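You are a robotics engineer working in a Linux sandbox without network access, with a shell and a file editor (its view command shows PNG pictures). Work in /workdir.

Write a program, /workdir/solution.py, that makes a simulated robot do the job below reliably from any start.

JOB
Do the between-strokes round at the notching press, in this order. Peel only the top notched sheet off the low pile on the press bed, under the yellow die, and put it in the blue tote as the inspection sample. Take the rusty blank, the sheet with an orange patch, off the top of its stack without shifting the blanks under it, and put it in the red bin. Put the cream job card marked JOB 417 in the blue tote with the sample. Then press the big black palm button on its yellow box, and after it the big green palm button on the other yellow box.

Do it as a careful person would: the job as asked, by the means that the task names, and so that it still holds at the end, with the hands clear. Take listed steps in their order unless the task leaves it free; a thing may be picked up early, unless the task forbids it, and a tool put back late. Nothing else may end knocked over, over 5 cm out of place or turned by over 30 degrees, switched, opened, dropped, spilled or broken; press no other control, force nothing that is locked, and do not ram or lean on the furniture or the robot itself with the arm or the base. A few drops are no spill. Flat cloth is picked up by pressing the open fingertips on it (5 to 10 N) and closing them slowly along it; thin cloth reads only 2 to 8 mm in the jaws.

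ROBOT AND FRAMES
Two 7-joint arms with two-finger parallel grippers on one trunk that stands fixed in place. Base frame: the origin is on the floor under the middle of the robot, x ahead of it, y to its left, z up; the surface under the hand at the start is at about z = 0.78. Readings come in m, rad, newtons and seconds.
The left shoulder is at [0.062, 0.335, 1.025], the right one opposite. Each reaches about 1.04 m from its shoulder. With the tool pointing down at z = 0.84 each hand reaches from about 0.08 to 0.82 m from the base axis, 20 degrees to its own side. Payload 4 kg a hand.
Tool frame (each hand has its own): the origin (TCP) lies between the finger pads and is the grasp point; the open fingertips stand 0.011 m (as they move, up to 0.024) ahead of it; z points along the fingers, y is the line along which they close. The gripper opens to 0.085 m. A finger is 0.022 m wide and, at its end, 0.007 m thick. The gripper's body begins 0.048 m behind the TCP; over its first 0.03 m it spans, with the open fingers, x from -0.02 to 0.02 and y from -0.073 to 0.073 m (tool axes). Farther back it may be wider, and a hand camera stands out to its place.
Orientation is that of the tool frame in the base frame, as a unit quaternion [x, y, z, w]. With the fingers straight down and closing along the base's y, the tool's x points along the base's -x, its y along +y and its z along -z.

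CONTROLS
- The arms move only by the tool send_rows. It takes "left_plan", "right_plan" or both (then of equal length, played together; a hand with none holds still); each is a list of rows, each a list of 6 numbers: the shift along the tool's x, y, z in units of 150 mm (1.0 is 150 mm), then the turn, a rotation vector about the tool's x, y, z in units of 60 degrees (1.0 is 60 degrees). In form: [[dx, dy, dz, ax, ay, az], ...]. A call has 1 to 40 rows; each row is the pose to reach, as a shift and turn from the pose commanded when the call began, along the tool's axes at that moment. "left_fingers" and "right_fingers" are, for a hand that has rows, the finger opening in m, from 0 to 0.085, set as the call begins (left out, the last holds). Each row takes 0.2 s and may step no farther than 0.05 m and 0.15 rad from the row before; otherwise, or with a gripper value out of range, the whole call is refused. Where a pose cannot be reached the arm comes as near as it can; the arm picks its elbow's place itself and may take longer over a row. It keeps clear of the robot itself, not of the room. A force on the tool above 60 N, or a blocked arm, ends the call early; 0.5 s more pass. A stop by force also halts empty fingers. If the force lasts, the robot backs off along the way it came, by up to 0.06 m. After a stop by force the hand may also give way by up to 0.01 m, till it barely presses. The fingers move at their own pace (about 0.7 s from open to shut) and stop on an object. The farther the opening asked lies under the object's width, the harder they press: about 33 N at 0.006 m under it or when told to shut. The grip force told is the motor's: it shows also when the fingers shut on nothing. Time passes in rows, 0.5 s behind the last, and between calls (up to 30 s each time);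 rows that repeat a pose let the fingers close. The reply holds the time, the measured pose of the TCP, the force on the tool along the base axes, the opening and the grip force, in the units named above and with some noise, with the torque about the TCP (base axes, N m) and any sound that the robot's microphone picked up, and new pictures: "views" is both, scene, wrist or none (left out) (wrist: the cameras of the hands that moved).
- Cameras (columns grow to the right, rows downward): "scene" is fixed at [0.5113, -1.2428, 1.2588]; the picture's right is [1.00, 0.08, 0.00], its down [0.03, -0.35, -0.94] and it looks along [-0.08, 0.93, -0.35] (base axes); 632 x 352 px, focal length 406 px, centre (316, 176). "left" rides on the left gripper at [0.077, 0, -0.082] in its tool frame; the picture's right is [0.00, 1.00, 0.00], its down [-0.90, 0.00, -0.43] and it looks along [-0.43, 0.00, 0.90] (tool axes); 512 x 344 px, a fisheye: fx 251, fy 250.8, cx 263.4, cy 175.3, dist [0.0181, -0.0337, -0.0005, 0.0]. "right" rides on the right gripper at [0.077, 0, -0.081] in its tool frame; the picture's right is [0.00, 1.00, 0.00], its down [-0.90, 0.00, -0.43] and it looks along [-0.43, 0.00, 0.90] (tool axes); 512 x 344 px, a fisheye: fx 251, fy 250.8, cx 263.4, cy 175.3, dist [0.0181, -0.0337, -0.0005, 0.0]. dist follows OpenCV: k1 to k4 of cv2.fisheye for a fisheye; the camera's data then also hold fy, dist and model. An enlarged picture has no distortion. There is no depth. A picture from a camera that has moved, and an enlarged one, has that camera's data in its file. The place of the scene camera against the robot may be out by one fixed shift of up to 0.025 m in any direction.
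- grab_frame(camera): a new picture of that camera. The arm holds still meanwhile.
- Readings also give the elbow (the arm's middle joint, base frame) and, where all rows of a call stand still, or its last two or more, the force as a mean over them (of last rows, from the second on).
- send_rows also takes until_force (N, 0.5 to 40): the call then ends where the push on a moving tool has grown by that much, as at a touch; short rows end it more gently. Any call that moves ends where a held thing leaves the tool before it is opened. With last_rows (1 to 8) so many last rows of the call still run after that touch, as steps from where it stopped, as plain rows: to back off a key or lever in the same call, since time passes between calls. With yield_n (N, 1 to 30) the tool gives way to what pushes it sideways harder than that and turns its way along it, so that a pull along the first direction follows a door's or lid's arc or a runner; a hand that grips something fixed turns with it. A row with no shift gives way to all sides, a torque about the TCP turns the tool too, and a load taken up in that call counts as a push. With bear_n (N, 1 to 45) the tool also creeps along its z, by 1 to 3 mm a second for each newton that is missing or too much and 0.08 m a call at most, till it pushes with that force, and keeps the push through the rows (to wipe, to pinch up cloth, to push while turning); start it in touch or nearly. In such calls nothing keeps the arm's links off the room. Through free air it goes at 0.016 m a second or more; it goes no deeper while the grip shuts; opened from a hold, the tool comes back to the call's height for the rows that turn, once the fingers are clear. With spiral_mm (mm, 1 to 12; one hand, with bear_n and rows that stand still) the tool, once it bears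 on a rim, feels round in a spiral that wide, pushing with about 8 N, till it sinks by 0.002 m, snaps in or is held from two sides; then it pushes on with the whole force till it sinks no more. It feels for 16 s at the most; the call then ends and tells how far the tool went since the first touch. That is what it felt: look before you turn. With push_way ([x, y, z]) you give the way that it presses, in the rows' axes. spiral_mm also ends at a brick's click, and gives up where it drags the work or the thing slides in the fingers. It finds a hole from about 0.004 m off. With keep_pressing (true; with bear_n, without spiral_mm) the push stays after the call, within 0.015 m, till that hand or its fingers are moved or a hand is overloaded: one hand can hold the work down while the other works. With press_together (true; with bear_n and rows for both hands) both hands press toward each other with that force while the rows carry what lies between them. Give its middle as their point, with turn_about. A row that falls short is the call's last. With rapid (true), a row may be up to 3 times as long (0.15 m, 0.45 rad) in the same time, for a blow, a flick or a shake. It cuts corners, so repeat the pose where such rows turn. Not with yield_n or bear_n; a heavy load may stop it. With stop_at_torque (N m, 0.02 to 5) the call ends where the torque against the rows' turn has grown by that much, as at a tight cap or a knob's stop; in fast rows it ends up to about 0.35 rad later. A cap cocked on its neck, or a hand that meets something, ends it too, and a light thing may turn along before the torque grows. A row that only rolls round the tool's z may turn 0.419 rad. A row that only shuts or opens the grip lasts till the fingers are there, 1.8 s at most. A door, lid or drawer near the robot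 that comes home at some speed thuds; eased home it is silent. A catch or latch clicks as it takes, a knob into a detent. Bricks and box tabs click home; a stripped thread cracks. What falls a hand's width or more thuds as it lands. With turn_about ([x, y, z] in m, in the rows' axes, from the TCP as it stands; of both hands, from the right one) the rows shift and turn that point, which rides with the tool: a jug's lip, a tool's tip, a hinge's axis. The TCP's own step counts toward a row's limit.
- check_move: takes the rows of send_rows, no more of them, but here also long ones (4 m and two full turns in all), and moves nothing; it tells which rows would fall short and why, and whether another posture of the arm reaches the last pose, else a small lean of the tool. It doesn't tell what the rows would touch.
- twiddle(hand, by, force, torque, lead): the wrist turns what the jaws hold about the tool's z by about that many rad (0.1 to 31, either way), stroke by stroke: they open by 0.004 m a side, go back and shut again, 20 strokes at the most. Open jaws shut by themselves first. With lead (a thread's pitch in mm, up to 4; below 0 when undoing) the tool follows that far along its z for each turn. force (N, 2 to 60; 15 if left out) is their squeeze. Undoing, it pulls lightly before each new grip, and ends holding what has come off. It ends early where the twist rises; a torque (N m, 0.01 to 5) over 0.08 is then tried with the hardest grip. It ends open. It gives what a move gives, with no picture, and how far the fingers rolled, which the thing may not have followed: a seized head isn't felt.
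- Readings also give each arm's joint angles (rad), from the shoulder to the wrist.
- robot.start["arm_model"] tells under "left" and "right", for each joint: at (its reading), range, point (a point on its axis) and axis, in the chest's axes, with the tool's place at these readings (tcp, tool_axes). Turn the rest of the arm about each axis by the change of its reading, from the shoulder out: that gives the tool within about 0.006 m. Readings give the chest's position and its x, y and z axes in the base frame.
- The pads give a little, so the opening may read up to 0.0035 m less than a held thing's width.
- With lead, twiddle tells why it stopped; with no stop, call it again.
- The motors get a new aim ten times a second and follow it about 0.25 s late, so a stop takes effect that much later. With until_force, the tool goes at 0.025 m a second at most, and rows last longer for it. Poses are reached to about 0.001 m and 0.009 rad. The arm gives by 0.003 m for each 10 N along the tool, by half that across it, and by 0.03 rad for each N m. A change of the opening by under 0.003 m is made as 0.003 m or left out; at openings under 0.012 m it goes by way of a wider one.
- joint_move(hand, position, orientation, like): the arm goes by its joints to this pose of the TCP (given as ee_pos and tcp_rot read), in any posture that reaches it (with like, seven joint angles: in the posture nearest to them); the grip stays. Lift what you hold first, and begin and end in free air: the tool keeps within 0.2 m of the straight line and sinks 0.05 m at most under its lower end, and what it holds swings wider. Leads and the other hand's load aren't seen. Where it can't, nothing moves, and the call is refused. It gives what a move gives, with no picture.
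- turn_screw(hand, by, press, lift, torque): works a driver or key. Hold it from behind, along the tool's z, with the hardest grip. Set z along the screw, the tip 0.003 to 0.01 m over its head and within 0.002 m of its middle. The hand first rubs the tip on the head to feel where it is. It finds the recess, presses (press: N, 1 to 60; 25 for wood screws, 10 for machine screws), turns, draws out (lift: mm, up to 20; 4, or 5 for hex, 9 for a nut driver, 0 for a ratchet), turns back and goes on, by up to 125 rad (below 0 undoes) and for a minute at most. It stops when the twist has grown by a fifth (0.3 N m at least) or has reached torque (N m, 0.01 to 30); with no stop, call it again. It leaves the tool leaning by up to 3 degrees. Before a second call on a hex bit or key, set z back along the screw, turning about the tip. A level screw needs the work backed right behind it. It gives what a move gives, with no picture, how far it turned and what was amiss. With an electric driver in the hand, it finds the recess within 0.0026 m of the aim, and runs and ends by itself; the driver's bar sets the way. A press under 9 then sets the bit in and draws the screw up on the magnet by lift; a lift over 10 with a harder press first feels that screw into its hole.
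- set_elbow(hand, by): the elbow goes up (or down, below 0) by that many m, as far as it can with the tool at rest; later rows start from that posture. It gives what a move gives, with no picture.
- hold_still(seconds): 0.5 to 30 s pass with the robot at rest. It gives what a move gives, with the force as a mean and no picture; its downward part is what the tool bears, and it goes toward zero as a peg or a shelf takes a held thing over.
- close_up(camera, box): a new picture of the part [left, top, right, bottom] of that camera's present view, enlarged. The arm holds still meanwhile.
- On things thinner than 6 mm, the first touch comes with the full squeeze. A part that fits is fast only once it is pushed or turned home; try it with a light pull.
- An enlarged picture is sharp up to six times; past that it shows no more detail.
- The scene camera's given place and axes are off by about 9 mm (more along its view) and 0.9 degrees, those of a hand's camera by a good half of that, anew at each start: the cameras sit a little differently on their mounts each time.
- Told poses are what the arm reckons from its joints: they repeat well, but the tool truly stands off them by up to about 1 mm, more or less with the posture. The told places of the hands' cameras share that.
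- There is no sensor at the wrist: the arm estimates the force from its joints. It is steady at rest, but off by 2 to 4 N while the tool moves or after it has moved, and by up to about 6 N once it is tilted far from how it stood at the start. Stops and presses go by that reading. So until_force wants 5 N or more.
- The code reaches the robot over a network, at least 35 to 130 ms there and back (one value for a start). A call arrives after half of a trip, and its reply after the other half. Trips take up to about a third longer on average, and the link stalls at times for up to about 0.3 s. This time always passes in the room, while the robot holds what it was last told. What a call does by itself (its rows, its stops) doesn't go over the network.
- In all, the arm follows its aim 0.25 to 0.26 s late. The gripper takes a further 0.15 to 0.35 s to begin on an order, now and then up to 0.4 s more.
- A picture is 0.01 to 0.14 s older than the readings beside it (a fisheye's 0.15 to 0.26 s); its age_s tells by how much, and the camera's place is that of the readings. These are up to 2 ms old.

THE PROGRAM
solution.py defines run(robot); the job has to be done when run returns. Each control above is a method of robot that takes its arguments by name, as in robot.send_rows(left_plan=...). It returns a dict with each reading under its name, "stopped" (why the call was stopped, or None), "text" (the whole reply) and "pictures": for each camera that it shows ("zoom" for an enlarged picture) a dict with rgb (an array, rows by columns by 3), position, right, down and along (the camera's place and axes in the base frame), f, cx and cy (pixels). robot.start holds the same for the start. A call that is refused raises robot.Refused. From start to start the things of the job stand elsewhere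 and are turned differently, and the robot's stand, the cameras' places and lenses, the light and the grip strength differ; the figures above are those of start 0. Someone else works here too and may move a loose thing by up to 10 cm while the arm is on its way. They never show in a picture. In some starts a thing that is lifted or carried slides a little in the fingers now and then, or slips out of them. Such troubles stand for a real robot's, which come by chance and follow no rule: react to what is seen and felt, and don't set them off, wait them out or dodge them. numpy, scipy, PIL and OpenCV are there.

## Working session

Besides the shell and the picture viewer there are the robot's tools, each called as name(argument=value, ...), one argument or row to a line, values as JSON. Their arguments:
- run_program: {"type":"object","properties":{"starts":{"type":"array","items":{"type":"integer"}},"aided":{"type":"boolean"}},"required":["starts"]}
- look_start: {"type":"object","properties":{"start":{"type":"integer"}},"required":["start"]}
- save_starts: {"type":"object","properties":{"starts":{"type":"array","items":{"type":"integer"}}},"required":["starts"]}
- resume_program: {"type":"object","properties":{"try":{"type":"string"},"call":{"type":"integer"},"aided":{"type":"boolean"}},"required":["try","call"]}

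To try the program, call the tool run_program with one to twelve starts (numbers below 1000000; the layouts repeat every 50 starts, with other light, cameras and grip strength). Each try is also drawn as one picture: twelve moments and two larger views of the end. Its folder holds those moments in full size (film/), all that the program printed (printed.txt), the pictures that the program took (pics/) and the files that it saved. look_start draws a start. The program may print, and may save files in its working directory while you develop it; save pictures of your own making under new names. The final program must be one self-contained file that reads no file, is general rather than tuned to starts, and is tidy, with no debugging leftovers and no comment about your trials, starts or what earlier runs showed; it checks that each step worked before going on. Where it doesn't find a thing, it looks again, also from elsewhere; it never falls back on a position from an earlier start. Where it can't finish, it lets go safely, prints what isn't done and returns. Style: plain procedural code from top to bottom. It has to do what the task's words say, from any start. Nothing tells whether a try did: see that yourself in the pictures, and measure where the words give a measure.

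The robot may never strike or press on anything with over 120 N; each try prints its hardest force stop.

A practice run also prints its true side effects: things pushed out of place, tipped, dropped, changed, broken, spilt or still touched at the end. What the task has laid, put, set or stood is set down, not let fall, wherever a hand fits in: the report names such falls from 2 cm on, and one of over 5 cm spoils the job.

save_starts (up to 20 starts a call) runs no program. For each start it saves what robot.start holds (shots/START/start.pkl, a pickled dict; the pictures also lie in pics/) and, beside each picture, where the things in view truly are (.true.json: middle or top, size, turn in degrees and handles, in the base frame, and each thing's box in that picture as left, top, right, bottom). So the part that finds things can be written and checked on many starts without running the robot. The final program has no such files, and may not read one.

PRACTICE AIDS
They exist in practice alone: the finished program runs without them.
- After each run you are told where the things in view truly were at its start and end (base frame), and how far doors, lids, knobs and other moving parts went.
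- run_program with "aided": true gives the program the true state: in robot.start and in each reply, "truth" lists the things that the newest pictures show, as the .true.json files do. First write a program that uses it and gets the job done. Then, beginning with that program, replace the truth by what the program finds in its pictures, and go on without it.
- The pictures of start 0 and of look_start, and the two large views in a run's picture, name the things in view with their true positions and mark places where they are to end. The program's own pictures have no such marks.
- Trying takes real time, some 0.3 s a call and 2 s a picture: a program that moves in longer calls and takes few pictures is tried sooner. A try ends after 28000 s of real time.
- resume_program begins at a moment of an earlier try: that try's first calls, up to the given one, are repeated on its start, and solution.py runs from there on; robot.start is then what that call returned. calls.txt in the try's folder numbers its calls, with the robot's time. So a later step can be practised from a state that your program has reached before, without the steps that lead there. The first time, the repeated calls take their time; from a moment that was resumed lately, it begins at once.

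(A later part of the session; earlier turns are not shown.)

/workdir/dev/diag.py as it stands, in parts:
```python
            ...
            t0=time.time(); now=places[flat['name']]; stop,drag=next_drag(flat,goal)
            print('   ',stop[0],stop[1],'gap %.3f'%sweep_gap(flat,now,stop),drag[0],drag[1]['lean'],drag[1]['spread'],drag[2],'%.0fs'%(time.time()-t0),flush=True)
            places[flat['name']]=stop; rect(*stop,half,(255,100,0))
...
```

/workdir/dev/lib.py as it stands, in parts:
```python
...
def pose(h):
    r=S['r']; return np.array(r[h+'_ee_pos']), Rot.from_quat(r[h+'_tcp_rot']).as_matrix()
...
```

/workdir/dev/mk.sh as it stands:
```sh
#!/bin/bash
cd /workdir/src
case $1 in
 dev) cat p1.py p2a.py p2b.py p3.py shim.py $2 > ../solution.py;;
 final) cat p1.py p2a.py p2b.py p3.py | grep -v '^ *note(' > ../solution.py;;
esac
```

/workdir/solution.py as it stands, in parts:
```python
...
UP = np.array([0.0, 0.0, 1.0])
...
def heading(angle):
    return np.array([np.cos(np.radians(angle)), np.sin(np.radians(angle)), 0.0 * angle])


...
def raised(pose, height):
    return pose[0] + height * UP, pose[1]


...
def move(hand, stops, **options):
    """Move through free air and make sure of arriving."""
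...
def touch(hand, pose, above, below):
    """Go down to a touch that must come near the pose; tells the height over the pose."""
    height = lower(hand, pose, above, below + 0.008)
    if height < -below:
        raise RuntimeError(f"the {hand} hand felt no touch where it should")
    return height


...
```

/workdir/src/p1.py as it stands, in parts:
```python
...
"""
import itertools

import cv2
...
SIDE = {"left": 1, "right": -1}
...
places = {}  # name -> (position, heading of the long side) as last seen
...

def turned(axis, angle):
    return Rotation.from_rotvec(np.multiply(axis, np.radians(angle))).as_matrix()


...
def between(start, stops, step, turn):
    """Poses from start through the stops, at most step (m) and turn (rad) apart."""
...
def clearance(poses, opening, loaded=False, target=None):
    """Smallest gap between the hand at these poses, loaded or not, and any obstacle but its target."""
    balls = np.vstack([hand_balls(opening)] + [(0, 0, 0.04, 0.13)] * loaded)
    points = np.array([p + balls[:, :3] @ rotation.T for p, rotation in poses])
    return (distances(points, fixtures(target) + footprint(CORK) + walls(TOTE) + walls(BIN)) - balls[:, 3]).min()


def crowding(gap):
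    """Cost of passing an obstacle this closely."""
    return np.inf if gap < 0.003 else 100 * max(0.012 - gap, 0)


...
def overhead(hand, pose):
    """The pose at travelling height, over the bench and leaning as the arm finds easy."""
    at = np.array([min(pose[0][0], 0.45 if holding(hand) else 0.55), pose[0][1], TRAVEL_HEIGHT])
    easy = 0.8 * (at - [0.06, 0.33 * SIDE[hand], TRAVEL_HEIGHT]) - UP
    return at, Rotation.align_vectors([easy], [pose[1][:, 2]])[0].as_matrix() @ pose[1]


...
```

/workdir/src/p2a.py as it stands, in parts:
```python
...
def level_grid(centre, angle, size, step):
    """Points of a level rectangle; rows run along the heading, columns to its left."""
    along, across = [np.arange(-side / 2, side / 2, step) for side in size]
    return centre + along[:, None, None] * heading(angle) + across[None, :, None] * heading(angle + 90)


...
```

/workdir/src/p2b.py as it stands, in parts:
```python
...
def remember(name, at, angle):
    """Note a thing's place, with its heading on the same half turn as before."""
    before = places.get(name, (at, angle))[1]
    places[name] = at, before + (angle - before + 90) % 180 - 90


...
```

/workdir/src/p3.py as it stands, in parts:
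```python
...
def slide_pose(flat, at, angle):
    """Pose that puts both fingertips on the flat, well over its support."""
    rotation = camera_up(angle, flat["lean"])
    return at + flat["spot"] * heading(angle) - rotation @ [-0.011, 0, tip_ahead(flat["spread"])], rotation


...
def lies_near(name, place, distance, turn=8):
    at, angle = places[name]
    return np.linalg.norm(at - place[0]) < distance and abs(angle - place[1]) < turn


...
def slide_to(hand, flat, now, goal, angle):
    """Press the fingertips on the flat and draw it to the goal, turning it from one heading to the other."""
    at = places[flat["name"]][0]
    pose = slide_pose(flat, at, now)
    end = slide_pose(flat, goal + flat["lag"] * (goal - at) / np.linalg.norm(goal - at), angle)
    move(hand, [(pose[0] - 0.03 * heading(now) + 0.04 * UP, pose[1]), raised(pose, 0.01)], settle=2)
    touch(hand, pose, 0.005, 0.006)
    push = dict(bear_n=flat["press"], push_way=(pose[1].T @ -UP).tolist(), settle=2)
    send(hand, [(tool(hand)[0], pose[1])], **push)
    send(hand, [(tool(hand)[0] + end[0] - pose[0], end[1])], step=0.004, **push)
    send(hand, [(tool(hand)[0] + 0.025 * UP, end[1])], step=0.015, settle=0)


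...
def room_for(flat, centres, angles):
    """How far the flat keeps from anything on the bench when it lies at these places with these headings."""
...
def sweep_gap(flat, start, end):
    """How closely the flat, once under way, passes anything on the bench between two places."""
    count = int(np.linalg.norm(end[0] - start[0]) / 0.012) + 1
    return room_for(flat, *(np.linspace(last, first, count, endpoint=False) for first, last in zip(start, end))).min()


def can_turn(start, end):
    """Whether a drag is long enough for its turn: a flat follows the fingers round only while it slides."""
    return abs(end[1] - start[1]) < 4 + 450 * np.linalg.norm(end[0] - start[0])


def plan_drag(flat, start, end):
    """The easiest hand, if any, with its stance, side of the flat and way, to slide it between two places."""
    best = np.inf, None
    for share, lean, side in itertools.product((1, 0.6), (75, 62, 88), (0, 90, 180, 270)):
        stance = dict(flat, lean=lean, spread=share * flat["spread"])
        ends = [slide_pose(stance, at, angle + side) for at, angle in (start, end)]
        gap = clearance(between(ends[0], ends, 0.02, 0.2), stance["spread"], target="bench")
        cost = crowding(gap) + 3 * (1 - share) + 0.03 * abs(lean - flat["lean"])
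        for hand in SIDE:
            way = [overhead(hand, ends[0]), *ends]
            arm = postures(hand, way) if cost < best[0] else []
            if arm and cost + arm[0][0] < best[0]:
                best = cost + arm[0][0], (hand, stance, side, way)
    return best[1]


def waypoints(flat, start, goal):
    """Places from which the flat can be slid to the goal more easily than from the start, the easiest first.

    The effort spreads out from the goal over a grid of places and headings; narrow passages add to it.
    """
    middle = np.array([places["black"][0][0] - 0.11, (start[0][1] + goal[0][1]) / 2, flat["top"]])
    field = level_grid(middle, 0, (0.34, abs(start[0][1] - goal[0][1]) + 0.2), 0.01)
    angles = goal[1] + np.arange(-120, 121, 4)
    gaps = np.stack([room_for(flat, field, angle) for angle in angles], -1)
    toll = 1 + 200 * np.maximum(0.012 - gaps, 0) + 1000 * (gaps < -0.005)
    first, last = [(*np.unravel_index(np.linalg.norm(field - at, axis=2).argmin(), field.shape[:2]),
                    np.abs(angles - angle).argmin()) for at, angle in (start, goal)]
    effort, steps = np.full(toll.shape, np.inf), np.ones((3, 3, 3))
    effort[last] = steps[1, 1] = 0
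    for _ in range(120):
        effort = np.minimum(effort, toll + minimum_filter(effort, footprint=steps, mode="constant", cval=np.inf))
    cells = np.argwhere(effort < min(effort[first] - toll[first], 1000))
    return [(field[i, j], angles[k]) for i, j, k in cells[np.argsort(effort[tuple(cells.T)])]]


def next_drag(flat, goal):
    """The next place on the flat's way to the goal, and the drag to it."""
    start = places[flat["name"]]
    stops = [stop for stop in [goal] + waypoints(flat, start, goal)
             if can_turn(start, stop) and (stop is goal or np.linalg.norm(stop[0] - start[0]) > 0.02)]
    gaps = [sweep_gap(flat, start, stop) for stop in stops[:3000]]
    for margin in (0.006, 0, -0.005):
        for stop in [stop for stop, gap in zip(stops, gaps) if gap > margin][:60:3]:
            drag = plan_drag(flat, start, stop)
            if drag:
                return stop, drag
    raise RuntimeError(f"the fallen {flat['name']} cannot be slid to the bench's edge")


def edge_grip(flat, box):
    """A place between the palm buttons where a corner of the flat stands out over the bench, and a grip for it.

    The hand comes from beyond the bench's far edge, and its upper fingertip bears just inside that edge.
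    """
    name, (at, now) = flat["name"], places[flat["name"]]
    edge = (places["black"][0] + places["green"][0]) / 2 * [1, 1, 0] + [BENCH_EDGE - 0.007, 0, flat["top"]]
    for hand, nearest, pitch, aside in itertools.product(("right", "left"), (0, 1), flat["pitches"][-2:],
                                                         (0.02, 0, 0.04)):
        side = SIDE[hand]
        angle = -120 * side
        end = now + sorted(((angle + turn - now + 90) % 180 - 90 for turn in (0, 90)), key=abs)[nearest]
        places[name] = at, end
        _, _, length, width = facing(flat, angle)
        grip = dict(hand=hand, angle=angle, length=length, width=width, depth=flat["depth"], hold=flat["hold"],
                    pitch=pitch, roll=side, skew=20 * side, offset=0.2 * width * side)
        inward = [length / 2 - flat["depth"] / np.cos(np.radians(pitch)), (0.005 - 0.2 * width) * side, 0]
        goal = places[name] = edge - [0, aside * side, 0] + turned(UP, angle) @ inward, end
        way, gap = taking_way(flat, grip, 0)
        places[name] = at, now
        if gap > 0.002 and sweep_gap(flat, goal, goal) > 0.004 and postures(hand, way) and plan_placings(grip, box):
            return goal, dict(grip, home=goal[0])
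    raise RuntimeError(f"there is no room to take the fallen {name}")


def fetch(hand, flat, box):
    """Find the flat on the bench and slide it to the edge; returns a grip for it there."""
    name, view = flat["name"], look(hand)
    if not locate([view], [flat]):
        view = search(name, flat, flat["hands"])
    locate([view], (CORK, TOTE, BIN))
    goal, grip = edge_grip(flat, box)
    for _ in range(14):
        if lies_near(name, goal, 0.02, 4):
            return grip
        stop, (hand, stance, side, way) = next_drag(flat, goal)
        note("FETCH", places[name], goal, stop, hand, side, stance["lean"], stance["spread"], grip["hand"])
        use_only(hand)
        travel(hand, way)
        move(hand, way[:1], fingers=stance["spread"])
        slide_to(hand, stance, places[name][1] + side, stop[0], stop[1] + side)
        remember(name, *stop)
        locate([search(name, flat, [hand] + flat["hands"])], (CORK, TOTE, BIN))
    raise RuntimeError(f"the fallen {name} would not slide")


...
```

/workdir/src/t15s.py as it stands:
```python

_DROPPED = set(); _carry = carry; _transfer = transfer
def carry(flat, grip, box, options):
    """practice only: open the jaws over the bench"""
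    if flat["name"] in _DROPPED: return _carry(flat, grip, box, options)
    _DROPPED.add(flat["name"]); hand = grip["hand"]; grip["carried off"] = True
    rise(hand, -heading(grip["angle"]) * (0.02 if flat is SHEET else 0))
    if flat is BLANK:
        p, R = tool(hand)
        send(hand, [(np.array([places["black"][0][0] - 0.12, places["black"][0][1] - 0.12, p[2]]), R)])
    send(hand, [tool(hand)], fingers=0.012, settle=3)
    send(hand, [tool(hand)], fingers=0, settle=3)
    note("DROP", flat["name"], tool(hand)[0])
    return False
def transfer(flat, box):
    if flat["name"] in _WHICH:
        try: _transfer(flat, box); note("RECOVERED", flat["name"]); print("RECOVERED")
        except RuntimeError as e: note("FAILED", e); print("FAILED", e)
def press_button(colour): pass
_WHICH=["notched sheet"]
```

View /tmp/map.png

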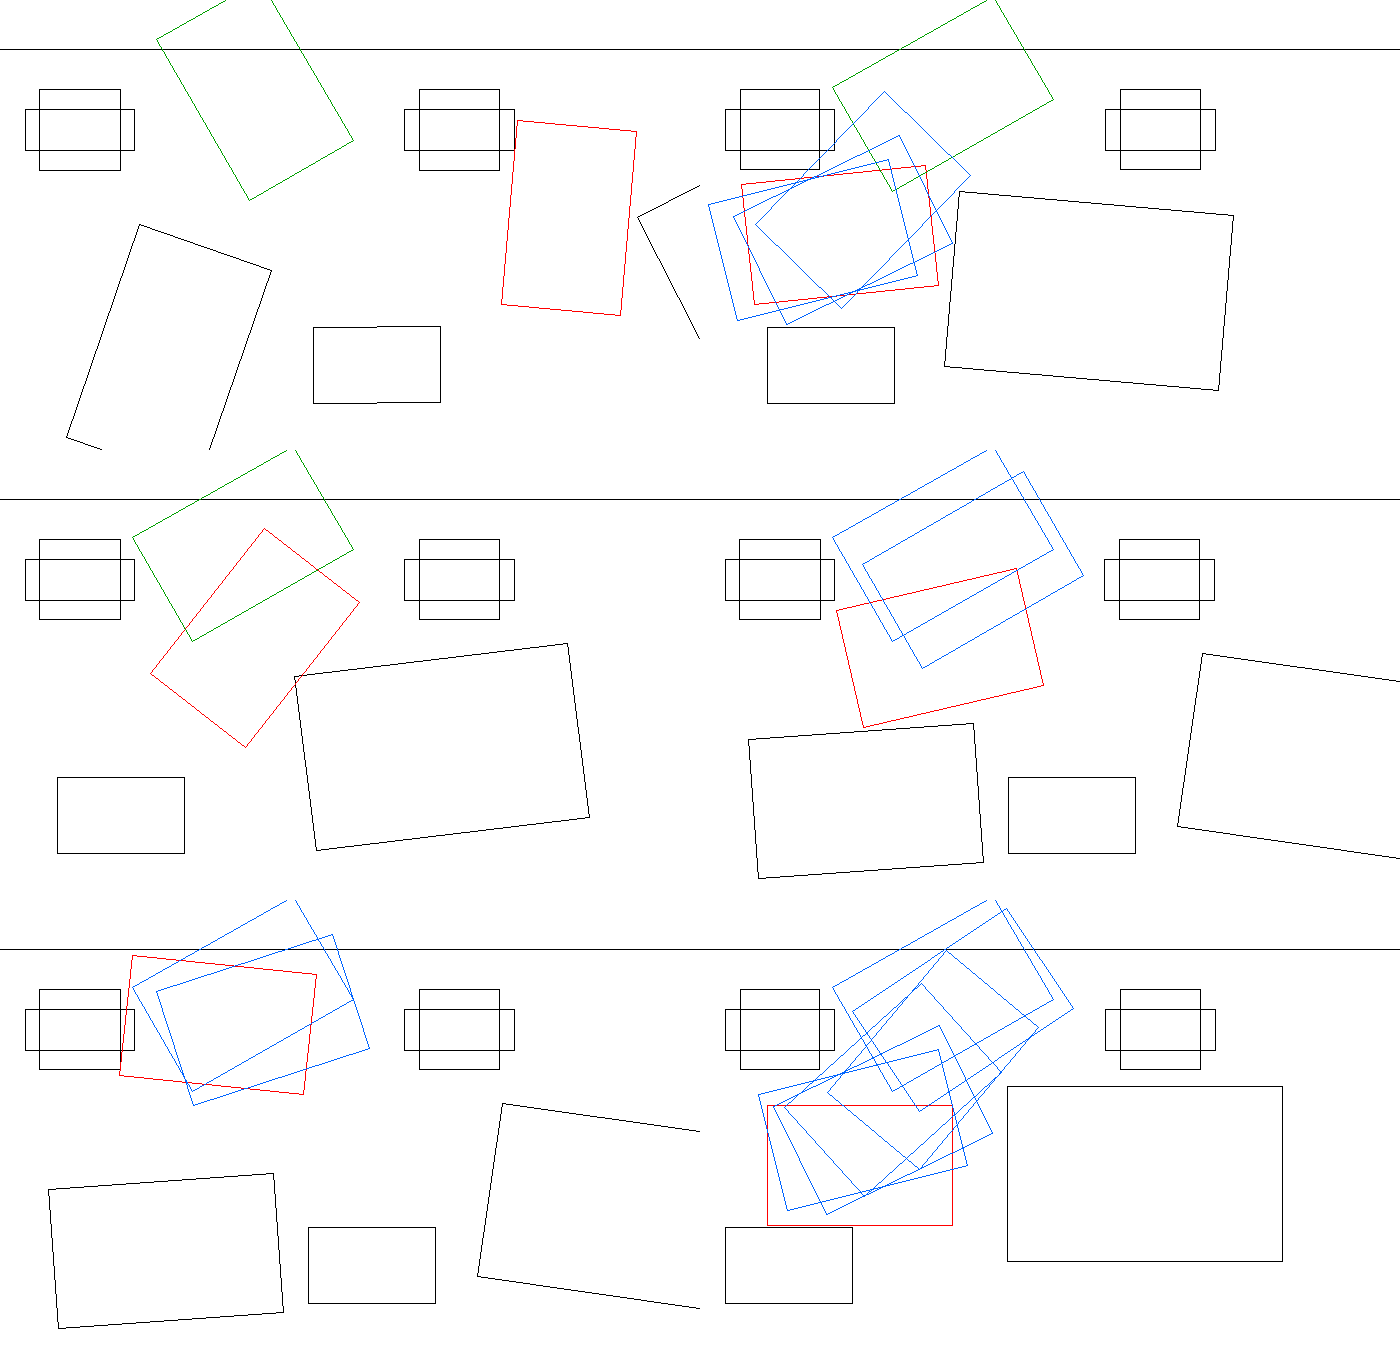

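```bash
cd /workdir; python - <<'E'
p='src/p3.py'; s=open(p).read()
old=s[s.index('    for share, lean, side in itertools.product((1, 0.6)'):s.index('        for hand in SIDE:\n            way = [overhead(hand, ends[0]), *ends]')]
new='''    for shift, share, lean, side in itertools.product((0, -0.25, 0.25), (1, 0.6), (75, 62, 88), (0, 90, 180, 270)):
        stance = dict(flat, lean=lean, spread=share * flat["spread"], spot=shift * flat["size"][side // 90 % 2])
        ends = [slide_pose(stance, at, angle + side) for at, angle in (start, end)]
        cost = 6 * abs(shift) + 3 * (1 - share) + 0.03 * abs(lean - flat["lean"])
        if cost < best[0]:
            cost += crowding(clearance(between(ends[0], ends, 0.02, 0.2), stance["spread"], target="bench"))
'''
s=s.replace(old,new)
open(p,'w').write(s)
E
sed -i "s/drag\[1\]\['spread'\],/drag[1]['spread'],drag[1]['spot'],/" dev/diag.py
python dev/diag.py 0,0.497,-0.459,175 2,0.43,-0.08,96 26,0.477,-0.145,-38 26,0.406,0.0,89
```

```text
[]
0,0.497,-0.459,175 goal (array([ 0.625, -0.145,  0.782]), 210.0)
0,0.497,-0.459,175 the fallen notched sheet cannot be slid to the bench's edge
2,0.43,-0.08,96 goal (array([ 0.571, -0.183,  0.782]), 120.0)
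    [ 0.425 -0.053  0.782] 104.0 gap 0.008 right 75 0.085 0.0 270 15s
    [ 0.435 -0.083  0.782] 116.0 gap 0.003 right 75 0.085 0.0 270 16s
    [ 0.465 -0.103  0.782] 136.0 gap -0.005 right 75 0.085 0.0 270 14s
    [ 0.475 -0.123  0.782] 148.0 gap 0.000 right 75 0.085 0.03 270 12s
    [ 0.585 -0.213  0.782] 132.0 gap 0.001 right 88 0.051000000000000004 0.03 270 10s
    [ 0.571 -0.183  0.782] 120.0 gap 0.009 right 75 0.085 0.0 0 6s
26,0.477,-0.145,-38 goal (array([ 0.571, -0.133,  0.782]), -60.0)
    [ 0.555 -0.145  0.782] -68.0 gap 0.006 right 62 0.085 -0.04625 180 6s
    [ 0.571 -0.133  0.782] -60.0 gap 0.009 right 75 0.085 0.0 90 6s
26,0.406,0.0,89 goal (array([ 0.571, -0.133,  0.782]), 120.0)
    [ 0.495 -0.133  0.782] 148.0 gap 0.007 right 75 0.085 0.03 270 21s
    [ 0.565 -0.153  0.782] 116.0 gap 0.010 right 62 0.085 0.0 0 7s
    [ 0.571 -0.133  0.782] 120.0 gap 0.009 right 75 0.085 0.0 270 7s
```

View /tmp/map.png

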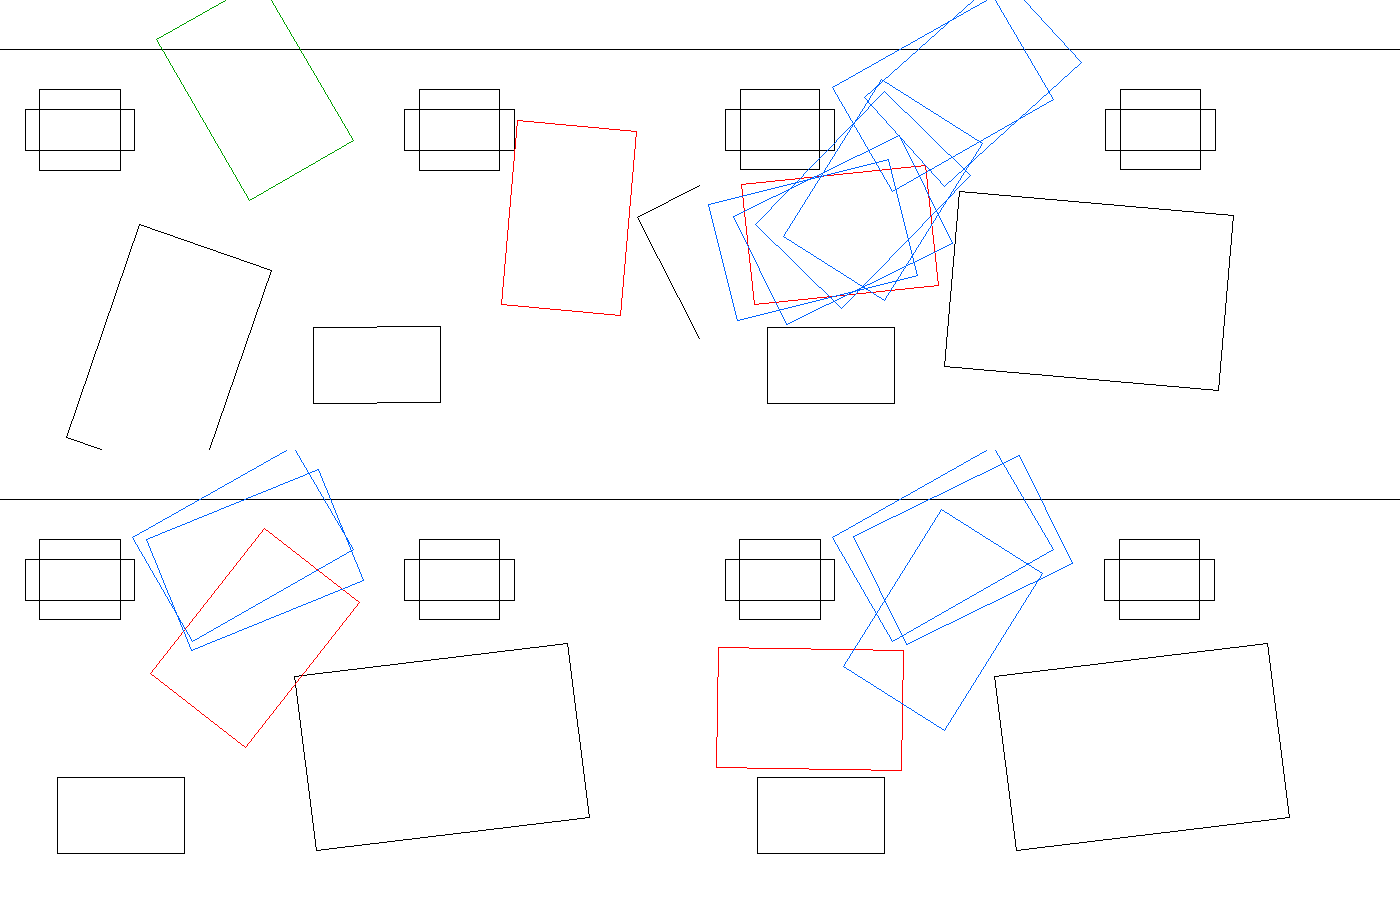

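```bash
cd /workdir; python - <<'E'
p='src/p1.py'; s=open(p).read()
s=s.replace('''def turned(axis, angle):''','''def least_turn(angle):
    """The smallest turn that leaves a rectangle lying as this one does."""
    return (angle + 90) % 180 - 90


def turned(axis, angle):''')
open(p,'w').write(s)
p='src/p2b.py'; s=open(p).read()
assert "before + (angle - before + 90) % 180 - 90" in s
s=s.replace("before + (angle - before + 90) % 180 - 90","before + least_turn(angle - before)")
open(p,'w').write(s)
p='src/p3.py'; s=open(p).read()
s=s.replace("abs(angle - place[1]) < turn","abs(least_turn(angle - place[1])) < turn")
s=s.replace("sorted(((angle + turn - now + 90) % 180 - 90 for turn in (0, 90)), key=abs)[nearest]","sorted((least_turn(angle + turn - now) for turn in (0, 90)), key=abs)[nearest]")
old=s[s.index('def waypoints(flat, start, goal):'):s.index('def edge_grip(flat, box):')]
new='''def waypoints(flat, start, goal):
    """The goal, then the places from which it is easier to reach than from the start, the easiest first.

    The effort spreads out from the goal over a grid of places and headings; narrow passages add to it.
    """
    middle = np.array([places["black"][0][0] - 0.11, (start[0][1] + goal[0][1]) / 2, flat["top"]])
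    field = level_grid(middle, 0, (0.34, abs(start[0][1] - goal[0][1]) + 0.22), 0.01)
    turns = least_turn(goal[1] - start[1] + np.arange(0, 180, 4))
    gaps = np.stack([room_for(flat, field, start[1] + turn) for turn in turns], -1)
    toll = 1 + 200 * np.maximum(0.012 - gaps, 0) + 1000 * (gaps < -0.005)
    toll[0] = toll[:, 0] = 1000
    first, last = [(*np.unravel_index(np.linalg.norm(field - at, axis=2).argmin(), field.shape[:2]), k)
                   for at, k in ((start[0], np.abs(turns).argmin()), (goal[0], 0))]
    effort, steps = np.full(toll.shape, np.inf), np.ones((3, 3, 3))
    effort[last] = steps[1, 1] = 0
    for _ in range(120):
        effort = np.minimum(effort, toll + minimum_filter(effort, footprint=steps, mode="wrap"))
    cells = np.argwhere((effort < effort[first] - toll[first]) & (toll < 1000))
    stops = [(field[i, j], start[1] + turns[k]) for i, j, k in cells[np.argsort(effort[tuple(cells.T)])]]
    return [(goal[0], start[1] + turns[0])] + [stop for stop in stops if np.linalg.norm(stop[0] - start[0]) > 0.02]


def next_drag(flat, goal):
    """The next place on the flat's way to the goal, and the drag to it."""
    start = places[flat["name"]]
    stops = [stop for stop in waypoints(flat, start, goal) if can_turn(start, stop)]
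    gap_to = functools.cache(lambda i: sweep_gap(flat, start, stops[i]))
    for margin in (0.006, 0, -0.005):
        for i in itertools.islice((i for i in range(len(stops)) if gap_to(i) > margin), 0, 60, 3):
            drag = plan_drag(flat, start, stops[i])
            if drag:
                return stops[i], drag
    raise RuntimeError(f"the fallen {flat['name']} cannot be slid to the bench's edge")


'''
s=s.replace(old,new).replace("for _ in range(14):","for _ in range(20):")
open(p,'w').write(s)
p='src/p1.py'; s=open(p).read()
s=s.replace("import itertools\n","import functools\nimport itertools\n")
open(p,'w').write(s)
E
python --version; python dev/diag.py 0,0.497,-0.459,175 2,0.43,-0.08,96 26,0.477,-0.145,-38 3,0.40,-0.10,90 
```

```text
Python 3.13.15
[]
0,0.497,-0.459,175 goal (array([ 0.625, -0.145,  0.782]), 210.0)
    [ 0.535 -0.469  0.782] 154.0 gap 0.006 right 75 0.085 -0.04625 180 47s
    [ 0.455 -0.409  0.782] 138.0 gap 0.007 right 75 0.085 -0.04625 180 42s
    [ 0.435 -0.439  0.782] 118.0 gap 0.013 right 75 0.085 0.0 90 34s
    [ 0.475 -0.409  0.782] 98.0 gap 0.007 right 75 0.085 0.0 270 37s
    [ 0.475 -0.279  0.782] 74.0 gap 0.008 right 75 0.085 0.0 270 29s
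    [ 0.605 -0.129  0.782] 22.0 gap 0.006 right 75 0.085 0.0 270 8s
    [ 0.625 -0.145  0.782] 30.0 gap 0.041 right 75 0.085 0.0 0 5s
2,0.43,-0.08,96 goal (array([ 0.571, -0.183,  0.782]), 120.0)
    [ 0.425 -0.053  0.782] 104.0 gap 0.008 right 75 0.085 0.0 270 13s
    [ 0.435 -0.083  0.782] 116.0 gap 0.003 right 75 0.085 0.0 270 14s
    [ 0.465 -0.103  0.782] 136.0 gap -0.005 right 75 0.085 0.0 270 12s
    [ 0.475 -0.123  0.782] 148.0 gap 0.000 right 75 0.085 0.03 270 11s
    [ 0.585 -0.213  0.782] 132.0 gap 0.001 right 88 0.051000000000000004 0.03 270 9s
    [ 0.571 -0.183  0.782] 120.0 gap 0.009 right 75 0.085 0.0 0 5s
26,0.477,-0.145,-38 goal (array([ 0.571, -0.133,  0.782]), -60.0)
    [ 0.555 -0.145  0.782] -68.0 gap 0.006 right 62 0.085 -0.04625 180 5s
    [ 0.571 -0.133  0.782] -60.0 gap 0.009 right 75 0.085 0.0 90 5s
3,0.40,-0.10,90 goal (array([ 0.571, -0.183,  0.782]), 120.0)
    [ 0.435 -0.103  0.782] 104.0 gap 0.006 right 75 0.085 0.0 270 14s
    [ 0.445 -0.123  0.782] 116.0 gap 0.010 right 75 0.085 0.0 0 13s
    [ 0.475 -0.133  0.782] 132.0 gap 0.006 right 75 0.085 0.0 0 10s
    [ 0.525 -0.193  0.782] 140.0 gap 0.007 right 88 0.085 0.03 270 7s
    [ 0.565 -0.193  0.782] 120.0 gap 0.008 right 75 0.085 -0.04625 0 5s
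```

```bash
cd /workdir; python - <<'E'
p='src/p3.py'; s=open(p).read()
s=s.replace('''    toll = 1 + 200 * np.maximum(0.012 - gaps, 0) + 1000 * (gaps < -0.005)
    toll[0] = toll[:, 0] = 1000
''','''    toll = np.where(gaps < -0.005, np.inf, 1 + 200 * np.maximum(0.012 - gaps, 0))
    toll[0] = toll[:, 0] = np.inf
''')
s=s.replace("np.argwhere((effort < effort[first] - toll[first]) & (toll < 1000))","np.argwhere(effort < effort[first])")
old='''    move(hand, [(pose[0] - 0.03 * heading(now) + 0.04 * UP, pose[1]), raised(pose, 0.01)], settle=2)
    touch(hand, pose, 0.005, 0.006)
'''
new='''    propped = 0.025 * ("fallen" in flat)
    move(hand, [(pose[0] - 0.03 * heading(now) + 0.04 * UP, pose[1]), raised(pose, 0.01 + propped)], settle=2)
    touch(hand, pose, 0.005 + propped, 0.006)
'''
assert old in s
s=s.replace(old,new)
open(p,'w').write(s)
E
dev/mk.sh dev t15s.py; grep -n "0.04 \* UP, pose\[1\]" solution.py
```

```text
1026:    move(hand, [(pose[0] - 0.03 * heading(now) + 0.04 * UP, pose[1]), raised(pose, 0.01 + propped)], settle=2)
```

run_program(
  starts=[158,150,175,152,176,164],
  aided=true,
)

```text
start 158: the program ran to its end; ended at 438 s after 158 calls; force stops 0; side effects: none; picture: runs/083_start158/film.png
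truly, at the start (base frame, m): notched sheet middle [0.819, -0.153, 0.787], turned -77.0 degrees; dispatch tote middle [0.356, -0.516, 0.84], turned 82.0 degrees; rusty blank middle [0.702, 0.284, 0.88], turned -90.0 degrees; reject bin middle [0.314, -0.056, 0.842], turned -176.0 degrees; job card middle [0.3, -0.262, 0.811], turned -90.0 degrees; black palm button middle [0.535, 0.03, 0.849], slid to -0.0 (shut 0.0, open 0.006); green palm button middle [0.535, -0.35, 0.849], slid to -0.0 (shut 0.0, open 0.006); sanding block middle [0.3, -0.262, 0.795], turned -90.0 degrees; counter reset button middle [0.515, 0.205, 0.852], slid to -0.0 (shut 0.0, open 0.005); mode selector middle [0.53, 0.3, 0.854], turned to 0.0 degrees (shut 0.0, open 60.0); steel blank middle [0.702, 0.284, 0.879], turned -91.0 degrees; steel blank middle [0.702, 0.284, 0.879], turned -91.0 degrees; steel blank middle [0.702, 0.284, 0.878], turned -91.0 degrees
truly, at the end (base frame, m): notched sheet middle [0.374, -0.48, 0.784], turned -99.0 degrees; dispatch tote middle [0.356, -0.516, 0.84], turned 82.0 degrees; rusty blank middle [0.702, 0.284, 0.88], turned -90.0 degrees; reject bin middle [0.314, -0.056, 0.842], turned -176.0 degrees; job card middle [0.3, -0.262, 0.811], turned -90.0 degrees; black palm button middle [0.535, 0.03, 0.849], slid to -0.0 (shut 0.0, open 0.006); green palm button middle [0.535, -0.35, 0.849], slid to -0.0 (shut 0.0, open 0.006); big spanner middle [0.255, 0.724, 0.785], turned -88.0 degrees; marker pen middle [0.35, 0.7, 0.789], turned -82.0 degrees; sanding block middle [0.3, -0.262, 0.795], turned -90.0 degrees
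truly, parts that move: black palm button slides from 0 (shut) to 6 (open) mm: -0 at the start, -0 to -0 on the way, -0 at the end; green palm button slides from 0 (shut) to 6 (open) mm: -0 at the start, -0 to -0 on the way, -0 at the end; counter reset button slides from 0 (shut) to 5 (open) mm: -0 at the start, -0 to -0 on the way, -0 at the end; mode selector turns from 0 (shut) to 60 (open) degrees: 0 at the start, 0 to 0 on the way, 0 at the end; stop button slides from 0 (shut) to 5 (open) mm: -0 at the start, -0 to -0 on the way, -0 at the end; start button slides from 0 (shut) to 5 (open) mm: -0 at the start, -0 to -0 on the way, -0 at the end; emergency stop knob slides from 0 (shut) to 8 (open) mm: 0 at the start, 0 to 0 on the way, 0 at the end; mains isolator turns from 0 (shut) to 90 (open) degrees: 90 at the start, 90 to 90 on the way, 90 at the end
RECOVERED
The round is done.

start 150: the program ran to its end; ended at 407 s after 148 calls; force stops 0; side effects: notched on the floor; picture: runs/083_start150/film.png
truly, at the start (base frame, m): notched sheet middle [0.869, -0.153, 0.787], turned -77.0 degrees; dispatch tote middle [0.415, -0.668, 0.84], turned 27.0 degrees; rusty blank middle [0.752, 0.284, 0.88], turned -90.0 degrees; reject bin middle [0.361, -0.059, 0.842], turned 71.0 degrees; job card middle [0.35, -0.267, 0.811], turned -90.0 degrees; black palm button middle [0.585, 0.03, 0.849], slid to -0.0 (shut 0.0, open 0.006); green palm button middle [0.585, -0.35, 0.849], slid to -0.0 (shut 0.0, open 0.006); counter reset button middle [0.565, 0.205, 0.852], slid to -0.0 (shut 0.0, open 0.005); sanding block middle [0.35, -0.267, 0.795], turned -90.0 degrees; mode selector middle [0.58, 0.3, 0.854], turned to 0.0 degrees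 (shut 0.0, open 60.0)
truly, at the end (base frame, m): dispatch tote middle [0.414, -0.669, 0.84], turned 26.0 degrees; rusty blank middle [0.752, 0.284, 0.88], turned -90.0 degrees; reject bin middle [0.361, -0.059, 0.843], turned 71.0 degrees; job card middle [0.35, -0.267, 0.811], turned -90.0 degrees; black palm button middle [0.585, 0.03, 0.849], slid to -0.0 (shut 0.0, open 0.006); green palm button middle [0.585, -0.35, 0.849], slid to -0.0 (shut 0.0, open 0.006); big spanner middle [0.305, 0.724, 0.785], turned -88.0 degrees; marker pen middle [0.4, 0.7, 0.789], turned -82.0 degrees; sanding block middle [0.35, -0.267, 0.795], turned -90.0 degrees
truly, parts that move: black palm button slides from 0 (shut) to 6 (open) mm: -0 at the start, -0 to -0 on the way, -0 at the end; green palm button slides from 0 (shut) to 6 (open) mm: -0 at the start, -0 to -0 on the way, -0 at the end; counter reset button slides from 0 (shut) to 5 (open) mm: -0 at the start, -0 to -0 on the way, -0 at the end; mode selector turns from 0 (shut) to 60 (open) degrees: 0 at the start, 0 to 0 on the way, 0 at the end; stop button slides from 0 (shut) to 5 (open) mm: -0 at the start, -0 to -0 on the way, -0 at the end; start button slides from 0 (shut) to 5 (open) mm: -0 at the start, -0 to -0 on the way, -0 at the end; emergency stop knob slides from 0 (shut) to 8 (open) mm: 0 at the start, 0 to 0 on the way, 0 at the end; mains isolator turns from 0 (shut) to 90 (open) degrees: 90 at the start, 90 to 90 on the way, 90 at the end
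FAILED the notched sheet was not found
The round is done.

start 175: the program ran to its end; ended at 400 s after 140 calls; force stops 0; side effects: job card is still touched; notched was dropped, not set down; notched sheet was let fall 28 cm into its place; picture: runs/083_start175/film.png
truly, at the start (base frame, m): notched sheet middle [0.819, -0.153, 0.787], turned -77.0 degrees; dispatch tote middle [0.34, -0.318, 0.84], turned 167.0 degrees; rusty blank middle [0.702, 0.284, 0.88], turned -90.0 degrees; reject bin middle [0.377, 0.136, 0.843], turned 24.0 degrees; job card middle [0.343, -0.09, 0.811], turned -90.0 degrees; black palm button middle [0.535, 0.03, 0.849], slid to -0.0 (shut 0.0, open 0.006); green palm button middle [0.535, -0.35, 0.849], slid to -0.0 (shut 0.0, open 0.006); counter reset button middle [0.515, 0.205, 0.852], slid to -0.0 (shut 0.0, open 0.005); mode selector middle [0.53, 0.3, 0.854], turned to 0.0 degrees (shut 0.0, open 60.0)
truly, at the end (base frame, m): notched sheet middle [0.437, -0.13, 0.799], turned -47.0 degrees; dispatch tote middle [0.34, -0.319, 0.84], turned 167.0 degrees; rusty blank middle [0.702, 0.284, 0.88], turned -90.0 degrees; reject bin middle [0.377, 0.136, 0.843], turned 24.0 degrees; job card middle [0.074, -0.11, 0.741], turned 31.0 degrees; black palm button middle [0.535, 0.03, 0.849], slid to -0.0 (shut 0.0, open 0.006); green palm button middle [0.535, -0.35, 0.849], slid to -0.0 (shut 0.0, open 0.006); big spanner middle [0.255, 0.724, 0.785], turned -88.0 degrees; marker pen middle [0.35, 0.7, 0.789], turned -82.0 degrees
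truly, parts that move: black palm button slides from 0 (shut) to 6 (open) mm: -0 at the start, -0 to -0 on the way, -0 at the end; green palm button slides from 0 (shut) to 6 (open) mm: -0 at the start, -0 to -0 on the way, -0 at the end; counter reset button slides from 0 (shut) to 5 (open) mm: -0 at the start, -0 to -0 on the way, -0 at the end; mode selector turns from 0 (shut) to 60 (open) degrees: 0 at the start, 0 to 0 on the way, 0 at the end; stop button slides from 0 (shut) to 5 (open) mm: -0 at the start, -0 to -0 on the way, -0 at the end; start button slides from 0 (shut) to 5 (open) mm: -0 at the start, -0 to -0 on the way, -0 at the end; emergency stop knob slides from 0 (shut) to 8 (open) mm: 0 at the start, 0 to 0 on the way, 0 at the end; mains isolator turns from 0 (shut) to 90 (open) degrees: 90 at the start, 90 to 90 on the way, 90 at the end
FAILED the notched sheet was not found
The round is done.

start 152: the program ran to its end; ended at 1003 s after 318 calls; force stops 0; side effects: none; picture: runs/083_start152/film.png
truly, at the start (base frame, m): notched sheet middle [0.819, -0.203, 0.787], turned -77.0 degrees; dispatch tote middle [0.374, -0.329, 0.84], turned 85.0 degrees; rusty blank middle [0.702, 0.234, 0.88], turned -90.0 degrees; reject bin middle [0.333, 0.248, 0.842], turned 3.0 degrees; job card middle [0.3, -0.071, 0.811], turned -90.0 degrees; black palm button middle [0.535, -0.02, 0.849], slid to -0.0 (shut 0.0, open 0.006); green palm button middle [0.535, -0.4, 0.849], slid to -0.0 (shut 0.0, open 0.006); counter reset button middle [0.515, 0.155, 0.852], slid to -0.0 (shut 0.0, open 0.005); sanding block middle [0.3, -0.071, 0.795], turned -90.0 degrees; mode selector middle [0.53, 0.25, 0.854], turned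 to 0.0 degrees (shut 0.0, open 60.0); stop button middle [0.52, 0.315, 0.852], slid to -0.0 (shut 0.0, open 0.005); start button middle [0.52, 0.365, 0.852], slid to -0.0 (shut 0.0, open 0.005)
truly, at the end (base frame, m): notched sheet middle [0.389, -0.311, 0.784], turned 80.0 degrees; dispatch tote middle [0.371, -0.346, 0.84], turned 82.0 degrees; rusty blank middle [0.702, 0.234, 0.88], turned -90.0 degrees; reject bin middle [0.332, 0.262, 0.843], turned 5.0 degrees; job card middle [0.3, -0.071, 0.811], turned -90.0 degrees; black palm button middle [0.535, -0.02, 0.849], slid to -0.0 (shut 0.0, open 0.006); green palm button middle [0.535, -0.4, 0.849], slid to -0.0 (shut 0.0, open 0.006); big spanner middle [0.255, 0.674, 0.785], turned -88.0 degrees; marker pen middle [0.35, 0.65, 0.789], turned -82.0 degrees
truly, parts that move: black palm button slides from 0 (shut) to 6 (open) mm: -0 at the start, -0 to -0 on the way, -0 at the end; green palm button slides from 0 (shut) to 6 (open) mm: -0 at the start, -0 to -0 on the way, -0 at the end; counter reset button slides from 0 (shut) to 5 (open) mm: -0 at the start, -0 to -0 on the way, -0 at the end; mode selector turns from 0 (shut) to 60 (open) degrees: 0 at the start, 0 to 0 on the way, 0 at the end; stop button slides from 0 (shut) to 5 (open) mm: -0 at the start, -0 to -0 on the way, -0 at the end; start button slides from 0 (shut) to 5 (open) mm: -0 at the start, -0 to -0 on the way, -0 at the end; emergency stop knob slides from 0 (shut) to 8 (open) mm: 0 at the start, 0 to 0 on the way, 0 at the end; mains isolator turns from 0 (shut) to 90 (open) degrees: 90 at the start, 90 to 90 on the way, 90 at the end
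RECOVERED
The round is done.

start 176: the program ran to its end; ended at 326 s after 118 calls; force stops 0; side effects: none; picture: runs/083_start176/film.png
truly, at the start (base frame, m): notched sheet middle [0.819, -0.153, 0.787], turned -77.0 degrees; dispatch tote middle [0.368, -0.332, 0.84], turned 97.0 degrees; rusty blank middle [0.702, 0.284, 0.88], turned -90.0 degrees; reject bin middle [0.368, 0.278, 0.842], turned 7.0 degrees; job card middle [0.3, -0.011, 0.811], turned -90.0 degrees; black palm button middle [0.535, 0.03, 0.849], slid to -0.0 (shut 0.0, open 0.006); green palm button middle [0.535, -0.35, 0.849], slid to -0.0 (shut 0.0, open 0.006); counter reset button middle [0.515, 0.205, 0.852], slid to -0.0 (shut 0.0, open 0.005); mode selector middle [0.53, 0.3, 0.854], turned to 0.0 degrees (shut 0.0, open 60.0); stop button middle [0.52, 0.365, 0.852], slid to -0.0 (shut 0.0, open 0.005); sanding block middle [0.3, -0.011, 0.795], turned -90.0 degrees; steel blank middle [0.702, 0.284, 0.879], turned -91.0 degrees; steel blank middle [0.702, 0.284, 0.879], turned -91.0 degrees; steel blank middle [0.702, 0.284, 0.878], turned -91.0 degrees; steel blank middle [0.703, 0.284, 0.877], turned -91.0 degrees; steel blank middle [0.701, 0.285, 0.875], turned -92.0 degrees
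truly, at the end (base frame, m): notched sheet middle [0.581, -0.136, 0.78], turned -70.0 degrees; dispatch tote middle [0.368, -0.332, 0.84], turned 97.0 degrees; rusty blank middle [0.702, 0.284, 0.88], turned -90.0 degrees; reject bin middle [0.368, 0.278, 0.842], turned 7.0 degrees; job card middle [0.3, -0.011, 0.811], turned -90.0 degrees; black palm button middle [0.535, 0.03, 0.849], slid to -0.0 (shut 0.0, open 0.006); green palm button middle [0.535, -0.35, 0.849], slid to -0.0 (shut 0.0, open 0.006); big spanner middle [0.255, 0.724, 0.785], turned -88.0 degrees; marker pen middle [0.35, 0.7, 0.789], turned -82.0 degrees; shank nut middle [0.939, -0.199, 1.039], turned to 0.0 degrees (shut 0.0, open 360.0)
truly, parts that move: black palm button slides from 0 (shut) to 6 (open) mm: -0 at the start, -0 to -0 on the way, -0 at the end; green palm button slides from 0 (shut) to 6 (open) mm: -0 at the start, -0 to -0 on the way, -0 at the end; counter reset button slides from 0 (shut) to 5 (open) mm: -0 at the start, -0 to -0 on the way, -0 at the end; mode selector turns from 0 (shut) to 60 (open) degrees: 0 at the start, 0 to 0 on the way, 0 at the end; stop button slides from 0 (shut) to 5 (open) mm: -0 at the start, -0 to -0 on the way, -0 at the end; start button slides from 0 (shut) to 5 (open) mm: -0 at the start, -0 to -0 on the way, -0 at the end; emergency stop knob slides from 0 (shut) to 8 (open) mm: 0 at the start, 0 to 0 on the way, 0 at the end; mains isolator turns from 0 (shut) to 90 (open) degrees: 90 at the start, 90 to 90 on the way, 90 at the end
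FAILED the fallen notched sheet cannot be slid to the bench's edge
The round is done.

start 164: the program ran to its end; ended at 503 s after 192 calls; force stops 0; side effects: none; picture: runs/083_start164/film.png
truly, at the start (base frame, m): notched sheet middle [0.819, -0.203, 0.787], turned -77.0 degrees; dispatch tote middle [0.312, -0.53, 0.84], turned 85.0 degrees; rusty blank middle [0.702, 0.234, 0.88], turned -90.0 degrees; reject bin middle [0.308, 0.053, 0.843], turned 152.0 degrees; job card middle [0.3, -0.212, 0.811], turned -90.0 degrees; black palm button middle [0.535, -0.02, 0.849], slid to -0.0 (shut 0.0, open 0.006); green palm button middle [0.535, -0.4, 0.849], slid to -0.0 (shut 0.0, open 0.006); counter reset button middle [0.515, 0.155, 0.852], slid to -0.0 (shut 0.0, open 0.005); sanding block middle [0.3, -0.212, 0.795], turned -90.0 degrees; mode selector middle [0.53, 0.25, 0.854], turned to 0.0 degrees (shut 0.0, open 60.0); steel blank middle [0.702, 0.234, 0.879], turned -91.0 degrees; stop button middle [0.52, 0.315, 0.852], slid to -0.0 (shut 0.0, open 0.005); steel blank middle [0.702, 0.234, 0.878], turned -91.0 degrees; steel blank middle [0.701, 0.235, 0.875], turned -92.0 degrees; steel blank middle [0.702, 0.235, 0.876], turned -91.0 degrees
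truly, at the end (base frame, m): notched sheet middle [0.33, -0.486, 0.784], turned -94.0 degrees; dispatch tote middle [0.313, -0.523, 0.84], turned 86.0 degrees; rusty blank middle [0.702, 0.234, 0.88], turned -90.0 degrees; reject bin middle [0.308, 0.053, 0.843], turned 152.0 degrees; job card middle [0.3, -0.212, 0.811], turned -90.0 degrees; black palm button middle [0.535, -0.02, 0.849], slid to -0.0 (shut 0.0, open 0.006); green palm button middle [0.535, -0.4, 0.849], slid to -0.0 (shut 0.0, open 0.006); big spanner middle [0.255, 0.674, 0.785], turned -88.0 degrees; marker pen middle [0.35, 0.65, 0.789], turned -82.0 degrees
truly, parts that move: black palm button slides from 0 (shut) to 6 (open) mm: -0 at the start, -0 to -0 on the way, -0 at the end; green palm button slides from 0 (shut) to 6 (open) mm: -0 at the start, -0 to -0 on the way, -0 at the end; counter reset button slides from 0 (shut) to 5 (open) mm: -0 at the start, -0 to -0 on the way, -0 at the end; mode selector turns from 0 (shut) to 60 (open) degrees: 0 at the start, 0 to 0 on the way, 0 at the end; stop button slides from 0 (shut) to 5 (open) mm: -0 at the start, -0 to -0 on the way, -0 at the end; start button slides from 0 (shut) to 5 (open) mm: -0 at the start, -0 to -0 on the way, -0 at the end; emergency stop knob slides from 0 (shut) to 8 (open) mm: 0 at the start, 0 to 0 on the way, 0 at the end; shank nut turns from 0 (shut) to 360 (open) degrees: 0 at the start, 0 to 0 on the way, 0 at the end
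RECOVERED
The round is done.
```

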